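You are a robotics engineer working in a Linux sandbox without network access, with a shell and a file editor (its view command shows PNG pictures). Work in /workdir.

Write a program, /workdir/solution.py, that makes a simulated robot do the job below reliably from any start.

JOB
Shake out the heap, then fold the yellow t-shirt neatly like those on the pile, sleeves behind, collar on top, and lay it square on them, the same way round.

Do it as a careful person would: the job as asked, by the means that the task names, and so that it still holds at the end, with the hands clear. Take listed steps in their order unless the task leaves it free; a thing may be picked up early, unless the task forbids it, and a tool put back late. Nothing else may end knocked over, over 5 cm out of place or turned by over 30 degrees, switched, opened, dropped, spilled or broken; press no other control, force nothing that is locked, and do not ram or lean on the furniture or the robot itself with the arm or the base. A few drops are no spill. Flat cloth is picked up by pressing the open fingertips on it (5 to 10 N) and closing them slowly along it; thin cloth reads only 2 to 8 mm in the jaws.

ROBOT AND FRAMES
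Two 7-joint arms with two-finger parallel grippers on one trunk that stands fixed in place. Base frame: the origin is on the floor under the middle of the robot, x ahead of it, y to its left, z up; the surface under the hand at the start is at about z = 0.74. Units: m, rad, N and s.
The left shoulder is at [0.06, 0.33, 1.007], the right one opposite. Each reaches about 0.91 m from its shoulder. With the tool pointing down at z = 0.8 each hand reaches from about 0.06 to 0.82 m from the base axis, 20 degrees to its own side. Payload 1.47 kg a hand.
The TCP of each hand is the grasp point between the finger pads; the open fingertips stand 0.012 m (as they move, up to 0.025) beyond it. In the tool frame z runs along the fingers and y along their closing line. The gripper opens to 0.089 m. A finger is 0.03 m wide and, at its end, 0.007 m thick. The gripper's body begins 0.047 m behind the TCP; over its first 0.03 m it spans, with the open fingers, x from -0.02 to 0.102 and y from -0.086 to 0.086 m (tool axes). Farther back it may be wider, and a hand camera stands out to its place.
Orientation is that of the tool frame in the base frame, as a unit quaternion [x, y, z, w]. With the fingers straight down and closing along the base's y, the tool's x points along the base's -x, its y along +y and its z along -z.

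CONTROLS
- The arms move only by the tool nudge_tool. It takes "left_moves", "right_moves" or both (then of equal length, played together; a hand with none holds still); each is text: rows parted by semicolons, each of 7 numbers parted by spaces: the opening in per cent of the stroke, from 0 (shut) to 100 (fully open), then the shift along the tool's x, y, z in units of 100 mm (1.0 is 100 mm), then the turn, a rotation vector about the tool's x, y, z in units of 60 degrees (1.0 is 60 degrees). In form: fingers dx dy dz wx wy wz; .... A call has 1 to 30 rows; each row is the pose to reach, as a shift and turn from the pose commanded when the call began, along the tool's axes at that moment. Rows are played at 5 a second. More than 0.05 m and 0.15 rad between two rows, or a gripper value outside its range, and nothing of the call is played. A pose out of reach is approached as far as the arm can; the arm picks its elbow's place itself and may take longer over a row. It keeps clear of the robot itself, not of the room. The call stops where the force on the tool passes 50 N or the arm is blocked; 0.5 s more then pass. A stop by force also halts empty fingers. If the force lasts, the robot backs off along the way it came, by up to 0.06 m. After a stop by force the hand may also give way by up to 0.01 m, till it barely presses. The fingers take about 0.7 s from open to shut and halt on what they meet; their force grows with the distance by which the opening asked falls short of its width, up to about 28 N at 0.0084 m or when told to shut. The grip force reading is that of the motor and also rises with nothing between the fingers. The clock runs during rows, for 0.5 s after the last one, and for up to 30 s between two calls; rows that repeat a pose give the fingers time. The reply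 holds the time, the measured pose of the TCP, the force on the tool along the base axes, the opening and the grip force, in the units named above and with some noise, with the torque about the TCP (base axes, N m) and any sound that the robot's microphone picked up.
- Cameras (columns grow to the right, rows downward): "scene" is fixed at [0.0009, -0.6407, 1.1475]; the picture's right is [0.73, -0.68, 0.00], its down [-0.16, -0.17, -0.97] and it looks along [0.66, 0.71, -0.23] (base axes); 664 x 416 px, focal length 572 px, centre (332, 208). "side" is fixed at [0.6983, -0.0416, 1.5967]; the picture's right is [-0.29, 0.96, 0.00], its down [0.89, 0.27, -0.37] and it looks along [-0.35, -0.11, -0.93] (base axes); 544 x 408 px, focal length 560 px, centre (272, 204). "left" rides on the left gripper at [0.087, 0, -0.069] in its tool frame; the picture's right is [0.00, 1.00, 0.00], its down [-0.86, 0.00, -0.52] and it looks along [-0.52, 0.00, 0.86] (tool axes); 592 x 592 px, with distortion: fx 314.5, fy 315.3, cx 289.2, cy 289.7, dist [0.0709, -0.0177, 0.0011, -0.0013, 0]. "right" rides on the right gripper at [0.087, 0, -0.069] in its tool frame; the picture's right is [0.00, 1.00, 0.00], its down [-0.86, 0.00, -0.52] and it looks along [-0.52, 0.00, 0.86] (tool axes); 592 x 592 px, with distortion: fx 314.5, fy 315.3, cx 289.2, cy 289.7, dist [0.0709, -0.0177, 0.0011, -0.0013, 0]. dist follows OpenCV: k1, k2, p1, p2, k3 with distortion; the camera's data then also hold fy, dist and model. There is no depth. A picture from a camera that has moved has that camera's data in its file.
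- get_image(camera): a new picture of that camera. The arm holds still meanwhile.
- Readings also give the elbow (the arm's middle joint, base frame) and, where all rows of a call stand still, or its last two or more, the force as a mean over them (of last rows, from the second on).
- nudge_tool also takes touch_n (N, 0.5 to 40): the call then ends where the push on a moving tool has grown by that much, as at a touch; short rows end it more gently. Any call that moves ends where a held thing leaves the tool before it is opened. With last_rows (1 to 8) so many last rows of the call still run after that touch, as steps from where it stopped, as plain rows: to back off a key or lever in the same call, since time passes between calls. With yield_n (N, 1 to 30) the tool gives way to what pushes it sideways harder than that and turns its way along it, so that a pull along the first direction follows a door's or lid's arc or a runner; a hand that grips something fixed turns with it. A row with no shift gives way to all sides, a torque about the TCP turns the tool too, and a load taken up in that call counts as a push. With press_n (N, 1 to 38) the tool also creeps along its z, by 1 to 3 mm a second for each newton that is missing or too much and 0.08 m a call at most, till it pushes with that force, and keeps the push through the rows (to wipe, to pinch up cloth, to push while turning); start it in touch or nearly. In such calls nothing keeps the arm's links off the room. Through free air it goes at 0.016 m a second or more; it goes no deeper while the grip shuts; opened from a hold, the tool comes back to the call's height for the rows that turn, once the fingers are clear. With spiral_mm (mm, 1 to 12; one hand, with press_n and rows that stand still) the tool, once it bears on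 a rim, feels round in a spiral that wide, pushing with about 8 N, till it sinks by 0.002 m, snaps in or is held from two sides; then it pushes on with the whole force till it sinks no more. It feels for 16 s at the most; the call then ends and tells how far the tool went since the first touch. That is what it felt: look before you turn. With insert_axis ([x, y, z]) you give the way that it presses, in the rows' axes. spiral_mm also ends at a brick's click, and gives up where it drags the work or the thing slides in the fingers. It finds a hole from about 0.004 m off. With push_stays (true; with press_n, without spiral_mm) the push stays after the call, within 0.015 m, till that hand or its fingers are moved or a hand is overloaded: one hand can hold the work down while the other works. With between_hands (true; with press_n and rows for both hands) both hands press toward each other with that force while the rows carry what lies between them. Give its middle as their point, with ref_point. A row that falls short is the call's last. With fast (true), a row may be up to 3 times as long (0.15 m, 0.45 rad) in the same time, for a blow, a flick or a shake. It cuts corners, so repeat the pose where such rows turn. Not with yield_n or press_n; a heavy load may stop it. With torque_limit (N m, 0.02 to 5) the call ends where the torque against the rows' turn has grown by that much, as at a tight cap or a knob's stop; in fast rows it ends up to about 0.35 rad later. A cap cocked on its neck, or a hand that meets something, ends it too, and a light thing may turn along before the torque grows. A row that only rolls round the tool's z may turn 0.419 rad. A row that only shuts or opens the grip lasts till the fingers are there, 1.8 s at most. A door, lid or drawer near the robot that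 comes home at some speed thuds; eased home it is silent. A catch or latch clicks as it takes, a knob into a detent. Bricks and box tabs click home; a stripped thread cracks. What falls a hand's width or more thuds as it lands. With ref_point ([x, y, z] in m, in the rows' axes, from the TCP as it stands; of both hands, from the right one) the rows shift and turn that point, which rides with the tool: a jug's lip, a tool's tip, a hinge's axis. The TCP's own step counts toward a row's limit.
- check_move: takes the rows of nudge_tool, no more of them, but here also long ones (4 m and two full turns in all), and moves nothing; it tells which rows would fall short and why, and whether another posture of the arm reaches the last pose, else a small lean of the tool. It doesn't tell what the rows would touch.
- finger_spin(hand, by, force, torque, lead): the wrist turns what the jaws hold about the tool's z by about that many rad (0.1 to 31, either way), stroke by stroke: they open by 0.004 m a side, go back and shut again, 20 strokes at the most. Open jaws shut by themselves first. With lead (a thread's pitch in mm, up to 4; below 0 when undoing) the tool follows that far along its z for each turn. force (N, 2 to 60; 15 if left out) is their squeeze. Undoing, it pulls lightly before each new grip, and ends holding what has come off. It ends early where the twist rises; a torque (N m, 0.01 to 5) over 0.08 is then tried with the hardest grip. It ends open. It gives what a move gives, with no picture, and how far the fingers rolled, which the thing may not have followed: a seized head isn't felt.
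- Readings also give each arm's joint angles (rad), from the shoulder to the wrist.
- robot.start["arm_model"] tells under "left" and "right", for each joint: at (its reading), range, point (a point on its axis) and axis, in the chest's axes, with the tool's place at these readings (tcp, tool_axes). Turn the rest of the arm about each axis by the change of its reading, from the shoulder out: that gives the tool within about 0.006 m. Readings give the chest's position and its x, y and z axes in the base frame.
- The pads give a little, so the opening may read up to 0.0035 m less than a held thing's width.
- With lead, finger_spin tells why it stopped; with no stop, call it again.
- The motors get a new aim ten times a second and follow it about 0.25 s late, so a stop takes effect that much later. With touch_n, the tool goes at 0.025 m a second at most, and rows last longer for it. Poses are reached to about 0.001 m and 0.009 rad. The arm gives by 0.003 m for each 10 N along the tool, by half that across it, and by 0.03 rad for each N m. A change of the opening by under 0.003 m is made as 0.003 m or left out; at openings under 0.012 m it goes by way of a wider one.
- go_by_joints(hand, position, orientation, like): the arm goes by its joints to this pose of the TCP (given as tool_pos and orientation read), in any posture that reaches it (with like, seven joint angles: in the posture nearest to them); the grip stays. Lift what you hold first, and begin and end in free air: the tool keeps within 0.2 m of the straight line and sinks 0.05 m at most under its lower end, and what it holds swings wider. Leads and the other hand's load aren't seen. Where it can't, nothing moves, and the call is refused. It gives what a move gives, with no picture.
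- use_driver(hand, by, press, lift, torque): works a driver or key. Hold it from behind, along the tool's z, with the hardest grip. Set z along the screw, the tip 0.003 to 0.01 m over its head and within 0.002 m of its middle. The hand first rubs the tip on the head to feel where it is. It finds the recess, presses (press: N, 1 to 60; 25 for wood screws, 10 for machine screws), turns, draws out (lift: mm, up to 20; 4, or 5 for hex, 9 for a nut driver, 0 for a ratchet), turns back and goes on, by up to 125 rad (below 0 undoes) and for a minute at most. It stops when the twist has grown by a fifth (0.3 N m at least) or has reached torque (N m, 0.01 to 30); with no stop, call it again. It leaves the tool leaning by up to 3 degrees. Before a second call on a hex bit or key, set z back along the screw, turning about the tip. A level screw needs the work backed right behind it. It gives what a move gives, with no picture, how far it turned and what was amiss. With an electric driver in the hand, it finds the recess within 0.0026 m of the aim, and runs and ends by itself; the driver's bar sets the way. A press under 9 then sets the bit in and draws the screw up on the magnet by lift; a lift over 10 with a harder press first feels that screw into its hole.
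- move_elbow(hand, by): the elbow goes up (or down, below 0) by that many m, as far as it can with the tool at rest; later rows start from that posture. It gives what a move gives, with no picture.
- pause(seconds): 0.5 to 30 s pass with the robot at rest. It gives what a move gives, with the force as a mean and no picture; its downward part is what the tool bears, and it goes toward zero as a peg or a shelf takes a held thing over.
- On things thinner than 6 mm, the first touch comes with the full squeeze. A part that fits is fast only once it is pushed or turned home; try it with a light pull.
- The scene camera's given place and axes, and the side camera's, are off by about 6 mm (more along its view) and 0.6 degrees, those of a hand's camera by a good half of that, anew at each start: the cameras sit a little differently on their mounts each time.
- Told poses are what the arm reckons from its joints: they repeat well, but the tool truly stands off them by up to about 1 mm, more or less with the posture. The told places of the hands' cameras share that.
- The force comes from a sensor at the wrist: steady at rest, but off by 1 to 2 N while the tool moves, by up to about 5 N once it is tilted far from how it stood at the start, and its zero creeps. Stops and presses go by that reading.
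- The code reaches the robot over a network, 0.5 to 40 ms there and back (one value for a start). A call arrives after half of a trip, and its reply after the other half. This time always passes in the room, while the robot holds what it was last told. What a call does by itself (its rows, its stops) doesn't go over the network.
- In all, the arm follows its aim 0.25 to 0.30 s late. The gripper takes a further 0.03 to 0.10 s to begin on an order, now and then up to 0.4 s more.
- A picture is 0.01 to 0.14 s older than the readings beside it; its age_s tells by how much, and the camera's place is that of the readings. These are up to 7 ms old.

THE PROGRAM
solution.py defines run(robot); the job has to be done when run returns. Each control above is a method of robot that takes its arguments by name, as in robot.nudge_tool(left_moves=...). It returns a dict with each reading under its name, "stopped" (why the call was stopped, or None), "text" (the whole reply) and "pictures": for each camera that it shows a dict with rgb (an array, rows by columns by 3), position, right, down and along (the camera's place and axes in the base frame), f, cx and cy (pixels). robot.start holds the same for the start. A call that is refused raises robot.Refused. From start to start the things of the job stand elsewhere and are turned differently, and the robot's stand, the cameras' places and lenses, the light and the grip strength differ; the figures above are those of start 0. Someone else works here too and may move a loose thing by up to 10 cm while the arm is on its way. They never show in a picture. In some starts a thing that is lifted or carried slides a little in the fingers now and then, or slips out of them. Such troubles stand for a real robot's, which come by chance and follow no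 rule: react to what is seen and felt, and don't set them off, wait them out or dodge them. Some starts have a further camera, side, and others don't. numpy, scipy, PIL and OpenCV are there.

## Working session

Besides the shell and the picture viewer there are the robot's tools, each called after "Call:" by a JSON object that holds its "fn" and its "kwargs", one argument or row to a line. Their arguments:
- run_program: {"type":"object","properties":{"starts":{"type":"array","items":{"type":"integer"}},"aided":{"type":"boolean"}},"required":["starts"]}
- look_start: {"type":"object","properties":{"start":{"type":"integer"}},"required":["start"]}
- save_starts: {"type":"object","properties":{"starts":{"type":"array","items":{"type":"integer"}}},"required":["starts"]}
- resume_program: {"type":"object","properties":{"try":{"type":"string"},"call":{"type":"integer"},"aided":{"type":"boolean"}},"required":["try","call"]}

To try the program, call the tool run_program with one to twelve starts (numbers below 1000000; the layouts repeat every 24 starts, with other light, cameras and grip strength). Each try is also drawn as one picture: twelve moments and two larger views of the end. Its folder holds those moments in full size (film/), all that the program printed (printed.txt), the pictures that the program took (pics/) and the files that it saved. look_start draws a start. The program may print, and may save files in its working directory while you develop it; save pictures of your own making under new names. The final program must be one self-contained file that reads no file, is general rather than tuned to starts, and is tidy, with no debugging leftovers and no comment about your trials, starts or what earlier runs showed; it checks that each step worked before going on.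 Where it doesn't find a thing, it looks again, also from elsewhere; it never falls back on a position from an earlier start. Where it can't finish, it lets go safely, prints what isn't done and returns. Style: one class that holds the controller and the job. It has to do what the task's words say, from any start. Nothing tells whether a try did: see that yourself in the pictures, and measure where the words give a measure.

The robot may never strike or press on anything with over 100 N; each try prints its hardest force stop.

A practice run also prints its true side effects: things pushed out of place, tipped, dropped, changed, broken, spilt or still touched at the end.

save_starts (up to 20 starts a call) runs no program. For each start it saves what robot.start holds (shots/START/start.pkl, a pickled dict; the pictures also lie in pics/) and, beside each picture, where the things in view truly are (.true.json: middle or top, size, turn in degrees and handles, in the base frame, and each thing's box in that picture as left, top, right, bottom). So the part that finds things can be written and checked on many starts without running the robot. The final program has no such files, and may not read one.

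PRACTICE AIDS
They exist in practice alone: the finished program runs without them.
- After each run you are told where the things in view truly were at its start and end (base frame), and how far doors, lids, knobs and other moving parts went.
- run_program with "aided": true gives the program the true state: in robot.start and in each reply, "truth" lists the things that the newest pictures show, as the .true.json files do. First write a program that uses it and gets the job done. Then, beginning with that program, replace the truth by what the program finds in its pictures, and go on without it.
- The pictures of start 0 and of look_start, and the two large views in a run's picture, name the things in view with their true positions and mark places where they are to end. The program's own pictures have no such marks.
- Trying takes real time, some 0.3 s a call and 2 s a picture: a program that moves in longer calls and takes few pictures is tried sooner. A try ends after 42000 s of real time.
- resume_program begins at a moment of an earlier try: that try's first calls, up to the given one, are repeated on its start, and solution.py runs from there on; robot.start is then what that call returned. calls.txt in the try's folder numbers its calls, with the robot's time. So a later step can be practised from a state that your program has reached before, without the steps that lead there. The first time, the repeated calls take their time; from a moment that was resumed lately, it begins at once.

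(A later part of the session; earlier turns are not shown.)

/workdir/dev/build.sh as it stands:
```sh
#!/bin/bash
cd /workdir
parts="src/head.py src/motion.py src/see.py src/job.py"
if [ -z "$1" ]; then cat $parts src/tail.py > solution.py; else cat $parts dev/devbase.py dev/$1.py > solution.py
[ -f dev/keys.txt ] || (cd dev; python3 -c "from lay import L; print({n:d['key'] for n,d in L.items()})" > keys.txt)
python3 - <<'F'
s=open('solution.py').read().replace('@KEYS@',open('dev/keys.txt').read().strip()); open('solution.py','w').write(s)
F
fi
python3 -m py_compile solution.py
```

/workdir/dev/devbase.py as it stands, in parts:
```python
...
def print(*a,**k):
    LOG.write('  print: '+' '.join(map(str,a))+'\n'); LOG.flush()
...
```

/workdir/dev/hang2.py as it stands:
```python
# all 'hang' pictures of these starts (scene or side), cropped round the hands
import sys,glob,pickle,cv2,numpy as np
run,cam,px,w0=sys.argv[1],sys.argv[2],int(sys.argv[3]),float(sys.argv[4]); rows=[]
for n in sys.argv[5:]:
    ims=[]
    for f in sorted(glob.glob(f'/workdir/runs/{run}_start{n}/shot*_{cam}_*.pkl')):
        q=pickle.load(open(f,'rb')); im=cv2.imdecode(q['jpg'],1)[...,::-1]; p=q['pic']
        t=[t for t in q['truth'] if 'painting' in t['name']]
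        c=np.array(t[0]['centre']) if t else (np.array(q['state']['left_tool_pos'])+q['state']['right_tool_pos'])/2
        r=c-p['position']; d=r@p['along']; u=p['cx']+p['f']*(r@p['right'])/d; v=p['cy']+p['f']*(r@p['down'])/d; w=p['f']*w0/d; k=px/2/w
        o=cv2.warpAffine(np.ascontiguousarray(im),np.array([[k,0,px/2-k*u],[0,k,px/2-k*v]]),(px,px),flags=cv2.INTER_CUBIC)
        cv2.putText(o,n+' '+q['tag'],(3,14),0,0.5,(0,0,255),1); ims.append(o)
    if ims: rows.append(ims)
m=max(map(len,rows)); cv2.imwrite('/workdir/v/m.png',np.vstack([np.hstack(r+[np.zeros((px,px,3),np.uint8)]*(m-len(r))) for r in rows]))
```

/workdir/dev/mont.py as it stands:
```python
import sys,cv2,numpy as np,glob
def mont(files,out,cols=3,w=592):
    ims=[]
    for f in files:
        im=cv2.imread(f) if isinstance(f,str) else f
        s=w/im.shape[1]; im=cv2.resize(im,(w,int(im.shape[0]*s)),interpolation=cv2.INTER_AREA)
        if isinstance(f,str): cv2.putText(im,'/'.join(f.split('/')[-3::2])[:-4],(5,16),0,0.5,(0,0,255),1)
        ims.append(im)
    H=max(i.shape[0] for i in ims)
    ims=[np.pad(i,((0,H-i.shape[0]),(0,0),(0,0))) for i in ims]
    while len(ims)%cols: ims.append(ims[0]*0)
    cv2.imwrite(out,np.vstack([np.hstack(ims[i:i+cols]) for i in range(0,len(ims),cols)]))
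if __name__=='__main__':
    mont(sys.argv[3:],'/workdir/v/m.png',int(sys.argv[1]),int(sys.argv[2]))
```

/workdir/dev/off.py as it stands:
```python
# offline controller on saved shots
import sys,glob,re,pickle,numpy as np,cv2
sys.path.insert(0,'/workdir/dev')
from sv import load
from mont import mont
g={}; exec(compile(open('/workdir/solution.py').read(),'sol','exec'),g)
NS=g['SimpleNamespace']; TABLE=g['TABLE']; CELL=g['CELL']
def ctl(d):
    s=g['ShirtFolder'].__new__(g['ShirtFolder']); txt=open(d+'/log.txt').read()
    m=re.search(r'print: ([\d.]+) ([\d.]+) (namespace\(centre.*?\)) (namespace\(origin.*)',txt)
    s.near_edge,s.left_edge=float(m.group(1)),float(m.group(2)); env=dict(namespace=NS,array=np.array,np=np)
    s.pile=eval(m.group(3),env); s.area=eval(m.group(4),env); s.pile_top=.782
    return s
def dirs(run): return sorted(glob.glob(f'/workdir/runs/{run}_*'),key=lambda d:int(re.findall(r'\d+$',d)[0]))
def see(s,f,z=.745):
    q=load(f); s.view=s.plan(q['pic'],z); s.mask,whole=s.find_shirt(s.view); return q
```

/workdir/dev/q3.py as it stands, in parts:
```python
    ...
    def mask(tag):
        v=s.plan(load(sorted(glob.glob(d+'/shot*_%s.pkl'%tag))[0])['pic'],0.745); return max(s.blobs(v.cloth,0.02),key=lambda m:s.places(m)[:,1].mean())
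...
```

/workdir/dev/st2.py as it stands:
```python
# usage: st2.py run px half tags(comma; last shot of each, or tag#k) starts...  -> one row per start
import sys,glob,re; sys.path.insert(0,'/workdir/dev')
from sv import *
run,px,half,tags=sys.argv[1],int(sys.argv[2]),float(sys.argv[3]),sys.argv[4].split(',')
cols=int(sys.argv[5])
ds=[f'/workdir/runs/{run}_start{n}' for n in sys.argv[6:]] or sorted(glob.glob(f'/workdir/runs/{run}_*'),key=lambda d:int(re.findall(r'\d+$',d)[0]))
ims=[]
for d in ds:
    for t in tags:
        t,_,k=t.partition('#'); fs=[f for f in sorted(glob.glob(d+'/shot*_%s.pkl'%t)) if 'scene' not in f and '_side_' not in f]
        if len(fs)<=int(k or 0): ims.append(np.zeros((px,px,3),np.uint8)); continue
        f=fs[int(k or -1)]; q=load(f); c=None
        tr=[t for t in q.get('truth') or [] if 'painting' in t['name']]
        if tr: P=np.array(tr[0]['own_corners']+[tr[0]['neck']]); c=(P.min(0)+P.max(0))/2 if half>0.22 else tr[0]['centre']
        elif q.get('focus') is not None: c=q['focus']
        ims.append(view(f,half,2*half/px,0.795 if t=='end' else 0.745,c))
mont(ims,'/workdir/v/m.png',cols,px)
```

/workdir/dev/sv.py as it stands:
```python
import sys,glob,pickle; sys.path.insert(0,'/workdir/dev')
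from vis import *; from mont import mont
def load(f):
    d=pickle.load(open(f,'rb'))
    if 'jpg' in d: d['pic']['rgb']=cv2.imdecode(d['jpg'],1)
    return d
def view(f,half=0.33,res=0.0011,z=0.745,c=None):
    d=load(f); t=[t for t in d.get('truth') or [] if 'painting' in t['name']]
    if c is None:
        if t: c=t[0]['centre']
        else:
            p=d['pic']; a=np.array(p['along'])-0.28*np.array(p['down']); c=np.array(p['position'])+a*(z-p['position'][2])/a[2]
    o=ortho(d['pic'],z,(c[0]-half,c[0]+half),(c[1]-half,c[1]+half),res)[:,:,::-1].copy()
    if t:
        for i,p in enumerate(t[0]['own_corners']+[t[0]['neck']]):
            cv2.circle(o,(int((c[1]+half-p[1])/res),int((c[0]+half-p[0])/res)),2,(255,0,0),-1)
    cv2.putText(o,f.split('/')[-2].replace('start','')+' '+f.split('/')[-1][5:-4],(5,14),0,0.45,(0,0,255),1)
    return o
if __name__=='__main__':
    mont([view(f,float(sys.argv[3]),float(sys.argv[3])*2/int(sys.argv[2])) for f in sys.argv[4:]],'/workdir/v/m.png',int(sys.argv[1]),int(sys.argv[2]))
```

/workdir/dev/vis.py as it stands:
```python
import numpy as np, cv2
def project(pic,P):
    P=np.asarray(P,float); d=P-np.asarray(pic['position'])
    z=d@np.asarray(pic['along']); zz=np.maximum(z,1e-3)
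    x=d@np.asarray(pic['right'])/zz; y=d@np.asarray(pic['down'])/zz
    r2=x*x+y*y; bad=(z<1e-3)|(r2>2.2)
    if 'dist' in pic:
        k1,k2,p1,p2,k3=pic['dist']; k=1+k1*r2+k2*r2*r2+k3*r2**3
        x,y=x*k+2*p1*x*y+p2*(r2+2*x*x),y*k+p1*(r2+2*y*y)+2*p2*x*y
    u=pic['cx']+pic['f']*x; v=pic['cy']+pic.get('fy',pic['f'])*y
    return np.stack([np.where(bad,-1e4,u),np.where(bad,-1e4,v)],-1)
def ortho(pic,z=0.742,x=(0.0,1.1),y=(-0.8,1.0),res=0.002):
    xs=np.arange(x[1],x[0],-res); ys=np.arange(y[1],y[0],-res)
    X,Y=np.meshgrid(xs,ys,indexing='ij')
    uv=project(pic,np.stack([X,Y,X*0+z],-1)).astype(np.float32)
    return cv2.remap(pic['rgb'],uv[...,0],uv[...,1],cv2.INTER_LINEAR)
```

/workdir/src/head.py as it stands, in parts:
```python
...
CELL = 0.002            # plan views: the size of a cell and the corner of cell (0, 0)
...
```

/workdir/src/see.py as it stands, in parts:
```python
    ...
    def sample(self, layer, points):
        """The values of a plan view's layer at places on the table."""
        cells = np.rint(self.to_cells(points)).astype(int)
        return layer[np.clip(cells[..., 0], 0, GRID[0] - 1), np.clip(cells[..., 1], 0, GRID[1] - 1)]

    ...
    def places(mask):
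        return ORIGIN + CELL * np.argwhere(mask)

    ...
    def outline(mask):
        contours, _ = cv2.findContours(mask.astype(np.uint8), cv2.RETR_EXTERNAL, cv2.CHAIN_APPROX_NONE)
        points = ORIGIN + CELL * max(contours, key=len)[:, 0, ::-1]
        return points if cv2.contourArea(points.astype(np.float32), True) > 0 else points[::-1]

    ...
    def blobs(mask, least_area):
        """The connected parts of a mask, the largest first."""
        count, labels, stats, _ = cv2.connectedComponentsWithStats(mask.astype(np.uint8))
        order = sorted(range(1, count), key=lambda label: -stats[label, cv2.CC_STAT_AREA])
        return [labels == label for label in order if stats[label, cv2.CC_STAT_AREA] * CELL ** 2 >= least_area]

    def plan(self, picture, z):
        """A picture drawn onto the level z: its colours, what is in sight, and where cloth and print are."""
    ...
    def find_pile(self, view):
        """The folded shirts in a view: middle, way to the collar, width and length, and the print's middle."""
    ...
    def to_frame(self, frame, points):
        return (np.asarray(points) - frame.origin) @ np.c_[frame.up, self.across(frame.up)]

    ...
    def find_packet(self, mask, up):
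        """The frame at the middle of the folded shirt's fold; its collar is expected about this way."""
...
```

```bash
cd /workdir && python3 dev/z2.py 021 440 4 end | cut -c1-1500
```

```text
{'name': 'yellow painting t-shirt', 'centre': [0.637, -0.303, 0.796], 'corners': [[0.537, -0.383, 0.794], [0.724, -0.402, 0.806], [0.75, -0.223, 0.79], [0.562, -0.209, 0.808]], 'top_z': 0.82, 'own_corners': [[0.754, -0.276, 0.791], [0.724, -0.339, 0.791], [0.621, -0.301, 0.795], [0.619, -0.263, 0.792]], 'lies_open': 0.26, 'neck': [0.742, -0.319, 0.788]} {'name': 'folded yellow t-shirt', 'centre': [0.649, -0.301, 0.771], 'size': [0.189, 0.229, 0.021], 'yaw': -97.0, 'tilt': 0, 'foot_top_z': [0.761, 0.782]}
```

View /workdir/v/m.png

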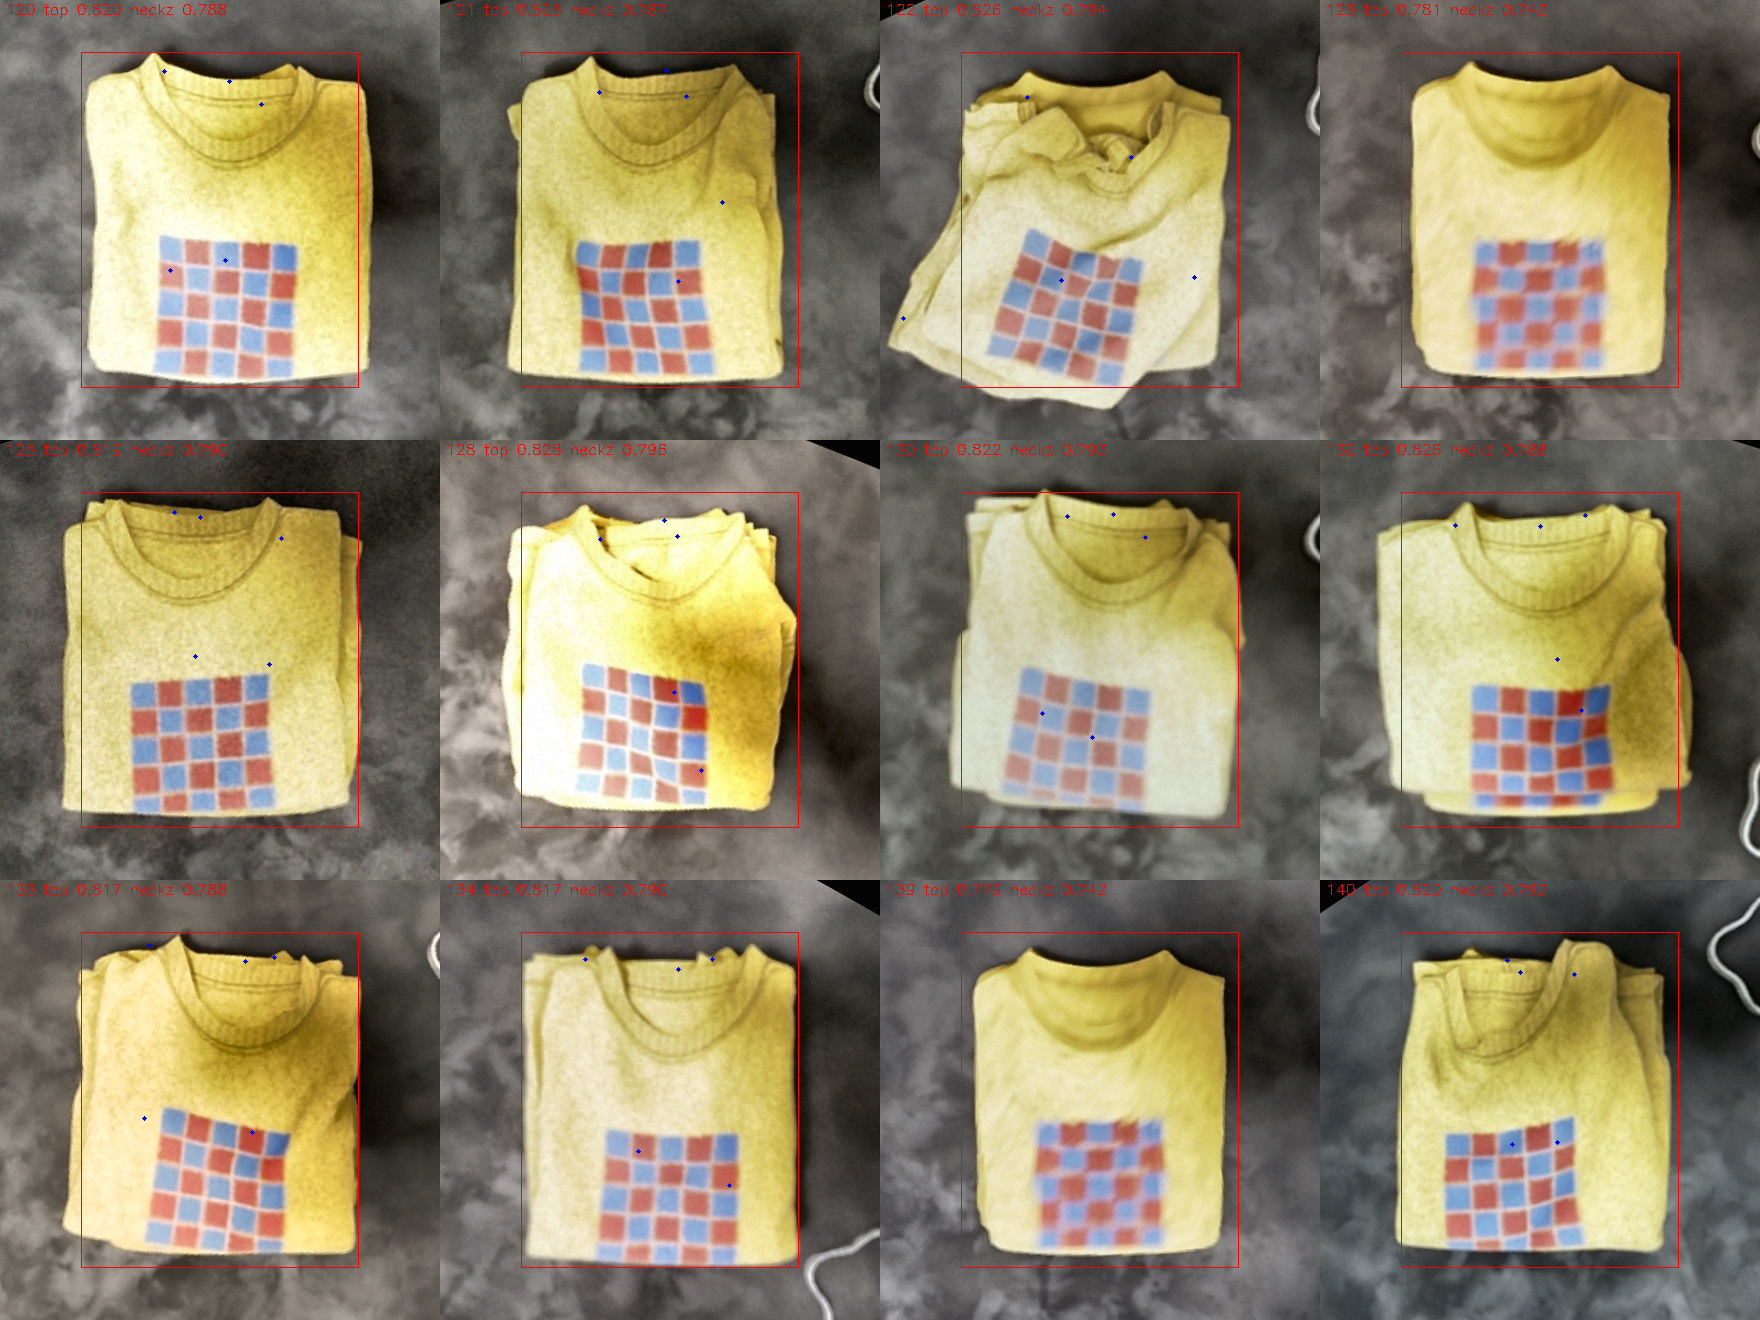

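```bash
cd /workdir && bash dev/build.sh e13 && cat > dev/p1.py <<'F'
from off import *
run=sys.argv[1]
for d in dirs(run):
    s=ctl(d); out=d[-3:]
    for tag,up in (('half',-s.area.up),('turned',s.area.up)):
        fs=sorted(glob.glob(d+'/shot*left_%s.pkl'%tag))
        if not fs: continue
        q=see(s,fs[-1],.752); p=s.find_packet(s.mask,up)
        P=s.to_frame(p,s.outline(s.mask)); pr=s.to_frame(p,s.places(s.view.printed&s.mask))
        out+=' | %s w %.3f l %.3f  out L %.3f R %.3f back %.3f front %.3f fill %.2f print c %s top %.3f'%(tag[0],2*p.half,p.length,P[:,1].max()-p.half,-P[:,1].min()-p.half,-P[:,0].min(),P[:,0].max()-p.length,s.mask.sum()*CELL**2/(2*p.half*p.length),pr.mean(0).round(3),np.percentile(pr[:,0],99))
    print(out)
    fs=sorted(glob.glob(d+'/shot*right_end.pkl')); q=load(fs[-1]); v=s.plan(q['pic'],.795); q0=load(sorted(glob.glob(d+'/shot*right_pile.pkl'))[-1]); pl=s.find_pile(s.plan(q0['pic'],.782))[0]
    m=[b for b in s.blobs(v.cloth,.018) if s.sample(b,pl.centre)][0]; F=NS(origin=pl.centre,up=pl.up); P=s.to_frame(F,s.outline(m)); pr=s.to_frame(F,s.places(v.printed&m))
    print('      pile %.3f %.3f mark %s: over'%(pl.length,pl.width,s.to_frame(F,pl.mark).round(3)),(P.max(0)-[pl.length/2,pl.width/2]).round(3),(-P.min(0)-[pl.length/2,pl.width/2]).round(3),'print',pr.mean(0).round(3),'%.4f'%(len(pr)*CELL**2))
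F
cd dev && python3 p1.py 021
```

```text
120 | h w 0.188 l 0.211  out L -0.000 R 0.000 back 0.001 front 0.004 fill 0.95 print c [0.05  0.005] top 0.094 | t w 0.186 l 0.215  out L -0.000 R 0.000 back 0.001 front 0.004 fill 0.95 print c [0.05  0.004] top 0.095
      pile 0.217 0.179 mark [-0.059 -0.   ]: over [0.004 0.024] [ 0.003 -0.004] print [-0.061  0.015] 0.0084
121 | h w 0.188 l 0.216  out L 0.001 R 0.000 back 0.001 front -0.000 fill 0.94 print c [0.053 0.001] top 0.096 | t w 0.189 l 0.213  out L 0.001 R 0.000 back 0.001 front 0.002 fill 0.95 print c [0.054 0.003] top 0.095
      pile 0.216 0.177 mark [-0.058 -0.   ]: over [0.006 0.007] [0.001 0.005] print [-0.059  0.003] 0.0075
122 | h w 0.187 l 0.202  out L 0.007 R 0.006 back 0.001 front 0.001 fill 0.95 print c [ 0.053 -0.002] top 0.097 | t w 0.193 l 0.207  out L 0.004 R 0.009 back 0.003 front 0.002 fill 0.94 print c [0.047 0.002] top 0.087
      pile 0.213 0.173 mark [-0.058  0.   ]: over [-0.002  0.056] [0.021 0.004] print [-0.061  0.02 ] 0.0076
123
      pile 0.221 0.180 mark [-0.06  0.  ]: over [-0.003 -0.002] [-0.004  0.   ] print [-0.058 -0.001] 0.0076
125 | h w 0.199 l 0.213  out L 0.001 R 0.001 back 0.002 front 0.004 fill 0.96 print c [0.049 0.006] top 0.093 | t w 0.201 l 0.216  out L 0.001 R 0.003 back 0.001 front 0.000 fill 0.96 print c [0.05  0.002] top 0.094
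      pile 0.219 0.179 mark [-0.059  0.   ]: over [0.003 0.014] [-0.003  0.013] print [-0.058  0.007] 0.0083
128 | h w 0.192 l 0.217  out L 0.001 R -0.000 back -0.000 front 0.001 fill 0.93 print c [0.054 0.004] top 0.097 | t w 0.193 l 0.206  out L 0.001 R 0.003 back 0.003 front -0.000 fill 0.97 print c [0.052 0.004] top 0.098
      pile 0.212 0.170 mark [-0.059  0.   ]: over [-0.002  0.015] [-0.003  0.019] print [-0.054  0.003] 0.0074
130 | h w 0.192 l 0.210  out L 0.002 R 0.002 back 0.001 front -0.000 fill 0.95 print c [0.044 0.013] top 0.088 | t w 0.191 l 0.212  out L 0.001 R 0.000 back 0.003 front 0.001 fill 0.95 print c [0.044 0.01 ] top 0.089
      pile 0.217 0.177 mark [-0.06 -0.  ]: over [0.002 0.009] [0.001 0.011] print [-0.062  0.013] 0.0079
132 | h w 0.193 l 0.213  out L 0.005 R 0.004 back 0.001 front 0.000 fill 0.99 print c [ 0.046 -0.   ] top 0.092 | t w 0.198 l 0.213  out L 0.004 R 0.001 back 0.001 front 0.005 fill 0.97 print c [ 0.044 -0.002] top 0.089
      pile 0.218 0.180 mark [-0.059  0.   ]: over [-0.001  0.019] [-0.002  0.018] print [-0.06  -0.002] 0.0073
133 | h w 0.199 l 0.208  out L 0.002 R 0.000 back 0.001 front 0.001 fill 0.95 print c [0.049 0.   ] top 0.093 | t w 0.200 l 0.208  out L 0.001 R 0.001 back 0.004 front 0.003 fill 0.97 print c [ 0.048 -0.   ] top 0.094
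      pile 0.212 0.175 mark [-0.057 -0.   ]: over [0.009 0.019] [-0.003  0.01 ] print [-0.057  0.001] 0.0077
134 | h w 0.191 l 0.215  out L -0.000 R 0.006 back 0.000 front 0.003 fill 0.96 print c [ 0.046 -0.008] top 0.091 | t w 0.193 l 0.215  out L 0.000 R 0.000 back 0.003 front -0.000 fill 0.96 print c [ 0.043 -0.006] top 0.086
      pile 0.216 0.179 mark [-0.059  0.   ]: over [-0.002  0.004] [0.005 0.005] print [-0.068 -0.005] 0.0081
139
      pile 0.214 0.176 mark [-0.057 -0.   ]: over [-0.002 -0.   ] [-0.003 -0.001] print [-0.055 -0.001] 0.0071
140 | h w 0.188 l 0.220  out L -0.000 R 0.001 back 0.002 front 0.004 fill 0.94 print c [0.053 0.008] top 0.099 | t w 0.188 l 0.222  out L 0.000 R 0.001 back 0.002 front 0.001 fill 0.93 print c [0.047 0.008] top 0.095
      pile 0.214 0.175 mark [-0.057  0.   ]: over [0.003 0.011] [-0.003  0.003] print [-0.062  0.018] 0.0073
```

```bash
cd /workdir && tail -26 runs/021_start122/log.txt | cut -c1-230 | grep -v go_by; python3 dev/st2.py 021 400 0.16 'half,turned' 4 122 132 && cp v/m.png v/a.png && python3 dev/hang2.py 021 scene 400 0.2 122 132 >/dev/null; python3 - <<'F'
import cv2,numpy as np
a=cv2.imread('/workdir/v/a.png'); b=cv2.imread('/workdir/v/m.png'); w=max(a.shape[1],b.shape[1])
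p=lambda x:np.pad(x,((0,0),(0,w-x.shape[1]),(0,0)))
cv2.imwrite('/workdir/v/m.png',np.vstack([p(a),p(b)]))
F
```

```text
[193 380.8|5508]   . nudge 3 {'fast': True} L[0.360 0.850 1.105] F[0.3, 0.2, -0.1] g0.0889/0 q(-1.1 0.5 0.0 0.9 -0.0 1.7 -0.6) R[0.587 0.015 1.111] F[0.5, 0.1, 0.3] g0.0889/0 q(0.8 0.4 -0.3 1.2 -0.0 1.4 0.6)
[194 380.8|5508]   pic right pile [0.494 0.412 0.750 0.496 0.356 0.758 0.416 0.345 0.757 0.387 0.382 0.752] [0.454 0.343 0.772] 0.26 0.787 [0.319 0.463 0.333 0.267 0.518 0.306 0.497 0.467] [0.654 0.011 0.771 -114.000] [0.664 0.016
  print: sides {'left': np.float64(0.067), 'right': np.float64(-0.07100000000000001)} [np.float64(0.0), np.float64(0.0)]
[197 387.7|5522]   . nudge 1 {'fast': True} L[0.460 0.477 0.893] F[-0.3, -0.4, -0.6] g0.0508/0 q(-0.6 0.1 0.1 2.2 0.4 1.1 -0.7) R[0.467 0.267 0.893] F[0.5, 0.6, 1.2] g0.0508/0 q(0.7 0.8 0.3 1.3 0.1 0.8 0.8)
[198 389.7|5542]   . nudge 3  L[0.460 0.477 0.784] F[-0.3, -0.7, -0.4] g0.0508/0 q(-0.6 0.3 0.1 2.2 0.4 0.8 -0.8) R[0.468 0.266 0.785] F[0.4, 0.6, 0.7] g0.0508/0 q(0.7 0.9 0.3 1.3 0.1 0.6 0.8)
[199 391.1|5564]   . nudge 4 {'press_n': 7} L[0.460 0.472 0.773] F[-0.7, -0.4, 0.4] g0.0508/0 q(-0.6 0.3 0.1 2.3 0.4 0.8 -0.8) R[0.468 0.271 0.773] F[0.4, 0.6, 0.3] g0.0508/0 q(0.7 1.0 0.3 1.3 0.1 0.6 0.8)
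[200 392.5|5587]   . nudge 4 {'press_n': 7} L[0.461 0.473 0.771] F[-1.9, 2.6, 6.0] g0.0518/2 q(-0.6 0.3 0.1 2.3 0.4 0.8 -0.8) R[0.469 0.272 0.773] F[-1.5, -2.7, 6.9] g0.0515/1 q(0.7 1.0 0.3 1.3 0.1 0.6 0.8)
[201 395.4|5643]   . nudge 11 {'press_n': 7} L[0.462 0.447 0.769] F[-0.2, 0.9, 5.0] g0.0043/25 q(-0.6 0.3 0.1 2.3 0.5 0.7 -0.8) R[0.467 0.296 0.770] F[0.1, -0.8, 5.6] g0.0040/26 q(0.8 1.0 0.2 1.2 0.1 0.7 0.8)
[202 398.0|5686]   . nudge 10  L[0.383 0.450 0.987] F[-0.4, -0.5, -1.0] g0.0043/24 q(-0.6 -0.3 0.0 2.3 0.3 1.4 -0.6) R[0.390 0.288 0.985] F[0.5, 0.7, 0.0] g0.0036/25 q(0.8 0.6 0.3 1.3 0.1 0.9 1.0)
[203 401.3|5743]   . nudge 13  L[0.650 0.105 0.977] F[-0.4, -0.7, -0.9] g0.0043/25 q(-0.0 0.7 0.4 1.2 0.1 1.4 -0.1) R[0.584 -0.046 0.978] F[0.1, 0.4, 0.2] g0.0036/25 q(0.3 0.2 0.1 1.8 0.3 0.8 0.7)
[204 401.3|5744]   pic scene hang [0.682 0.075 0.927 0.649 0.156 0.742 0.580 -0.021 0.824 0.583 0.073 0.880] [0.601 0.008 0.925] 0.16 0.967 [0.554 -0.025 0.604 -0.051 0.681 0.098 0.570 0.167]
[205 405.4|5835]   . nudge 13  L[0.733 0.070 0.818] F[0.2, -0.5, 1.7] g0.0043/25 q(0.1 1.1 0.4 0.8 0.0 1.2 -0.2) R[0.666 -0.083 0.817] F[0.0, 0.2, 0.7] g0.0036/25 q(0.2 0.6 0.1 1.7 0.4 0.6 0.4)
[206 405.4|5836]   pic scene hang [0.752 0.024 0.794 0.647 0.161 0.741 0.593 -0.032 0.793 0.628 0.052 0.799] [0.682 -0.026 0.796] 0.26 0.827 [0.539 0.049 0.686 -0.088 0.764 0.055 0.633 0.201]
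[207 407.4|5870]   . nudge 5  L[0.744 0.097 0.866] F[-0.3, -0.6, -0.8] g0.0353/0 q(0.0 1.1 0.4 0.8 0.0 1.3 -0.2) R[0.653 -0.111 0.867] F[0.5, 0.0, 0.5] g0.0356/0 q(0.2 0.5 0.1 1.8 0.4 0.7 0.4)
[210 412.8|5881]   . nudge 1 {'fast': True} L[0.363 0.849 1.103] F[0.3, -0.3, -0.1] g0.0886/0 q(-1.0 0.6 -0.0 0.9 0.0 1.7 -0.6) R[0.360 -0.360 1.105] F[0.4, 0.1, 0.3] g0.0889/0 q(-0.1 -0.6 -0.0 2.2 -0.0 1.6 0.3)
  print: {'left': np.complex128(-0.0017915272258244436+0.0034289243882033044j), 'right': np.complex128(-0.0014728826465860057-0.00036602081394365005j)} namespace(centre=array([0.65516084, 0.01380463]), up=array([ 0.91615738, -0.40
[212 417.5|5888]   . nudge 3 {'fast': True} L[0.363 0.849 1.103] F[-0.1, -0.2, 0.1] g0.0886/0 q(-1.0 0.6 -0.0 0.9 0.0 1.7 -0.7) R[0.587 0.014 1.112] F[0.8, 0.5, 0.5] g0.0889/0 q(0.8 0.4 -0.3 1.2 -0.0 1.4 0.6)
[213 417.5|5890]   pic right end [0.750 0.022 0.794 0.647 0.161 0.741 0.592 -0.032 0.793 0.627 0.052 0.798] [0.684 -0.026 0.794] 0.27 0.826 [0.538 0.050 0.683 -0.099 0.765 0.059 0.633 0.201] [0.654 0.011 0.771 -114.000] [0.664 0.0
[214 417.5|5891]   pic scene end [0.750 0.022 0.794 0.647 0.161 0.741 0.592 -0.032 0.793 0.627 0.052 0.798] [0.684 -0.026 0.794] 0.27 0.826 [0.538 0.050 0.683 -0.099 0.765 0.059 0.633 0.201] [0.654 0.011 0.771 -114.000] [0.664 0.0
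[214 417.5|5891] end
```

View /workdir/v/m.png

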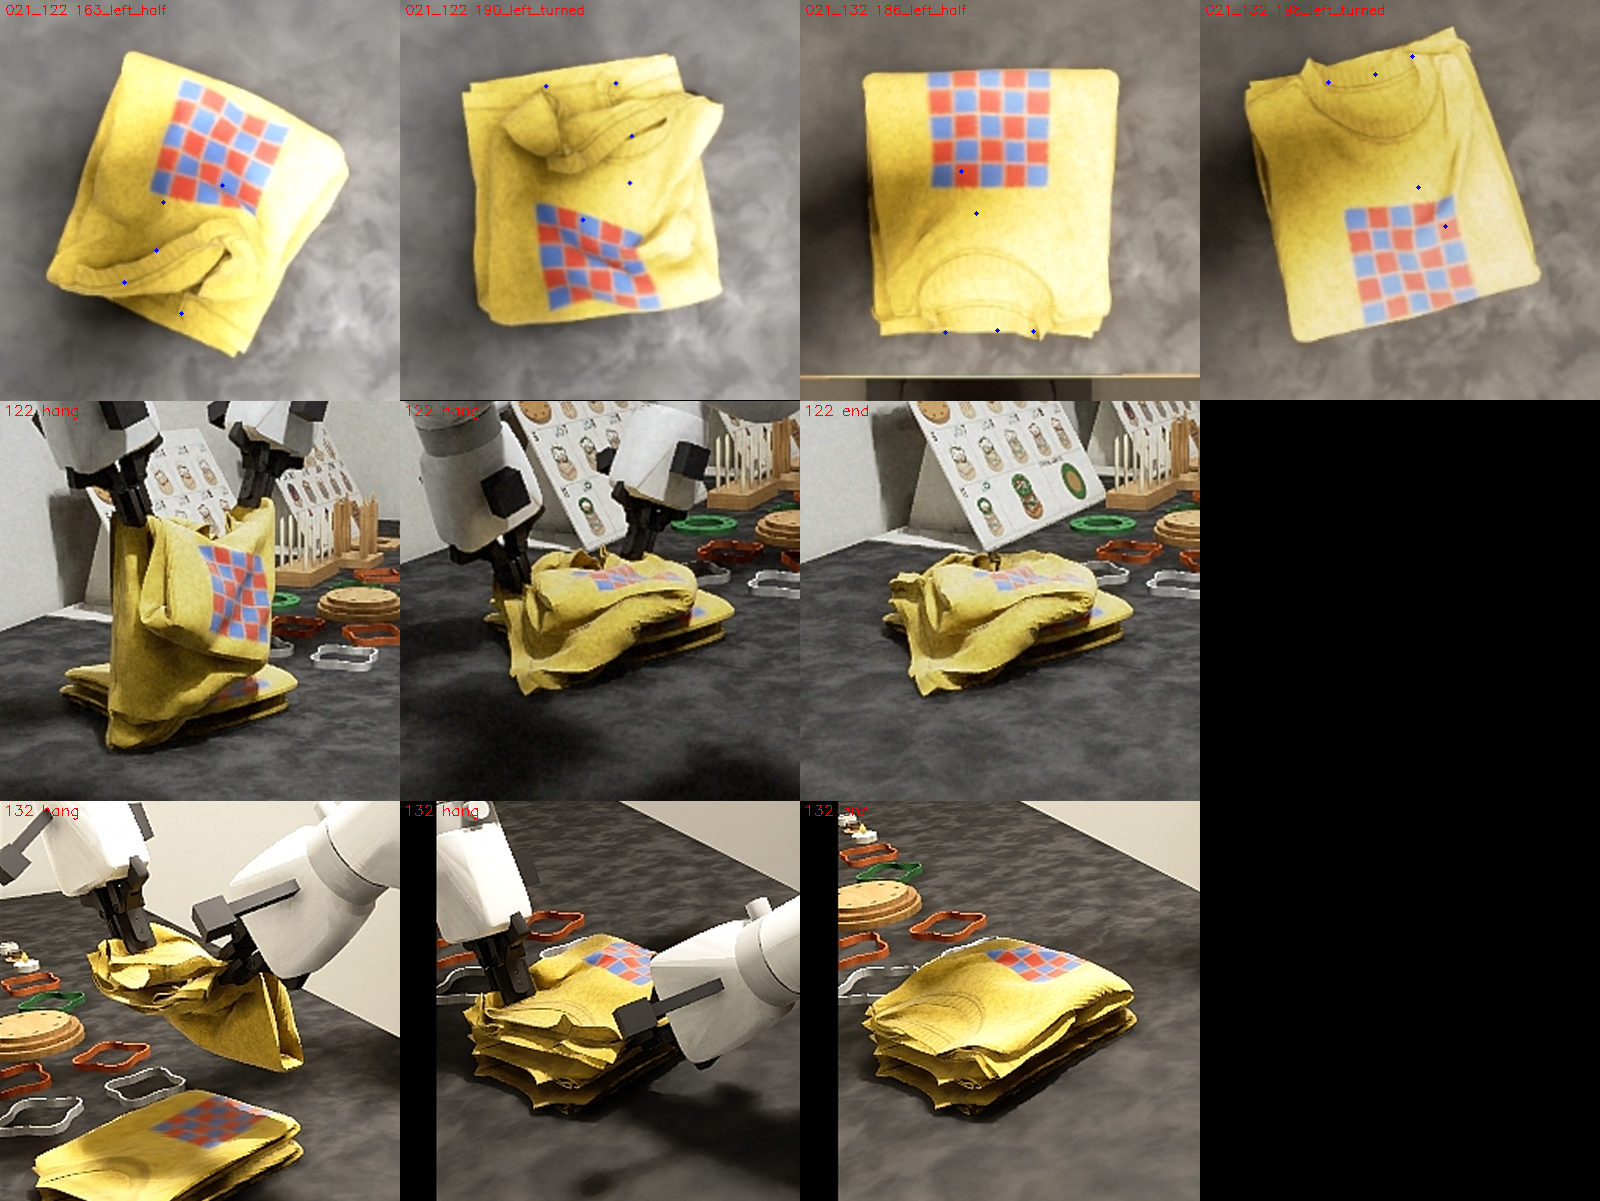

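```bash
cd /workdir && for d in runs/021_start* runs/020_start*; do python3 - $d <<'F'
import sys,re
L=open(sys.argv[1]+'/log.txt').read().split('\n')
for i,l in enumerate(L):
    if 'print: sides' in l:
        r=[x for x in L[i:i+14] if 'nudge' in x]; k=max(j for j,x in enumerate(r) if 'press_n' in x)
        print(sys.argv[1][-3:],l[15:].replace('np.float64','')[:90],[re.findall(r'g0\.0(\d+/\d+)',x) for x in r[k:k+3]])
F
done
```

```text
120 {'left': (0.06), 'right': (-0.061)} [(0.0), (0.0)] [['070/25', '070/12'], ['067/24', '067/11'], ['067/24', '067/11']]
121 {'left': (0.061), 'right': (-0.062)} [(0.0), (0.0)] [['068/14', '077/13'], ['068/13', '068/10'], ['065/13', '065/10']]
122 {'left': (0.067), 'right': (-0.07100000000000001)} [(0.0), (0.0)] [['043/25', '040/26'], ['043/24', '036/25'], ['043/25', '036/25']]
125 {'left': (0.069), 'right': (-0.069)} [(0.0), (0.0)] [['064/12', '072/14'], ['061/12', '067/12'], ['061/11', '067/12']]
128 {'left': (0.063), 'right': (-0.064)} [(0.0), (0.0)] [['072/19', '068/13'], ['064/18', '068/12'], ['064/18', '068/12']]
130 {'left': (0.059), 'right': (-0.056999999999999995)} [(0.0), (0.0)] [['072/24', '065/12'], ['068/23', '061/10'], ['068/23', '061/11']]
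132 {'left': (0.063), 'right': (-0.061)} [(0.0), (0.0)] [['076/14', '076/15'], ['072/15', '068/13'], ['072/15', '068/13']]
133 {'left': (0.067), 'right': (-0.065)} [(0.0), (0.0)] [['063/18', '077/14'], ['063/18', '073/13'], ['059/17', '073/13']]
134 {'left': (0.064), 'right': (-0.064)} [(0.0), (0.0)] [['081/12', '077/11'], ['071/9', '071/10'], ['068/9', '068/9']]
140 {'left': (0.059), 'right': (-0.062)} [(0.0), (0.0)] [['072/12', '040/5'], ['068/11', '040/4'], ['064/11', '040/4']]Traceback (most recent call last):
  File "<stdin>", line 2, in <module>
FileNotFoundError: [Errno 2] No such file or directory: 'runs/020_start97/log.txt'
```

```bash
cd /workdir/dev && python3 f4.py 021 132 120 133 140 125 121 134 123 130 >/dev/null
```

```text
(no output)
```

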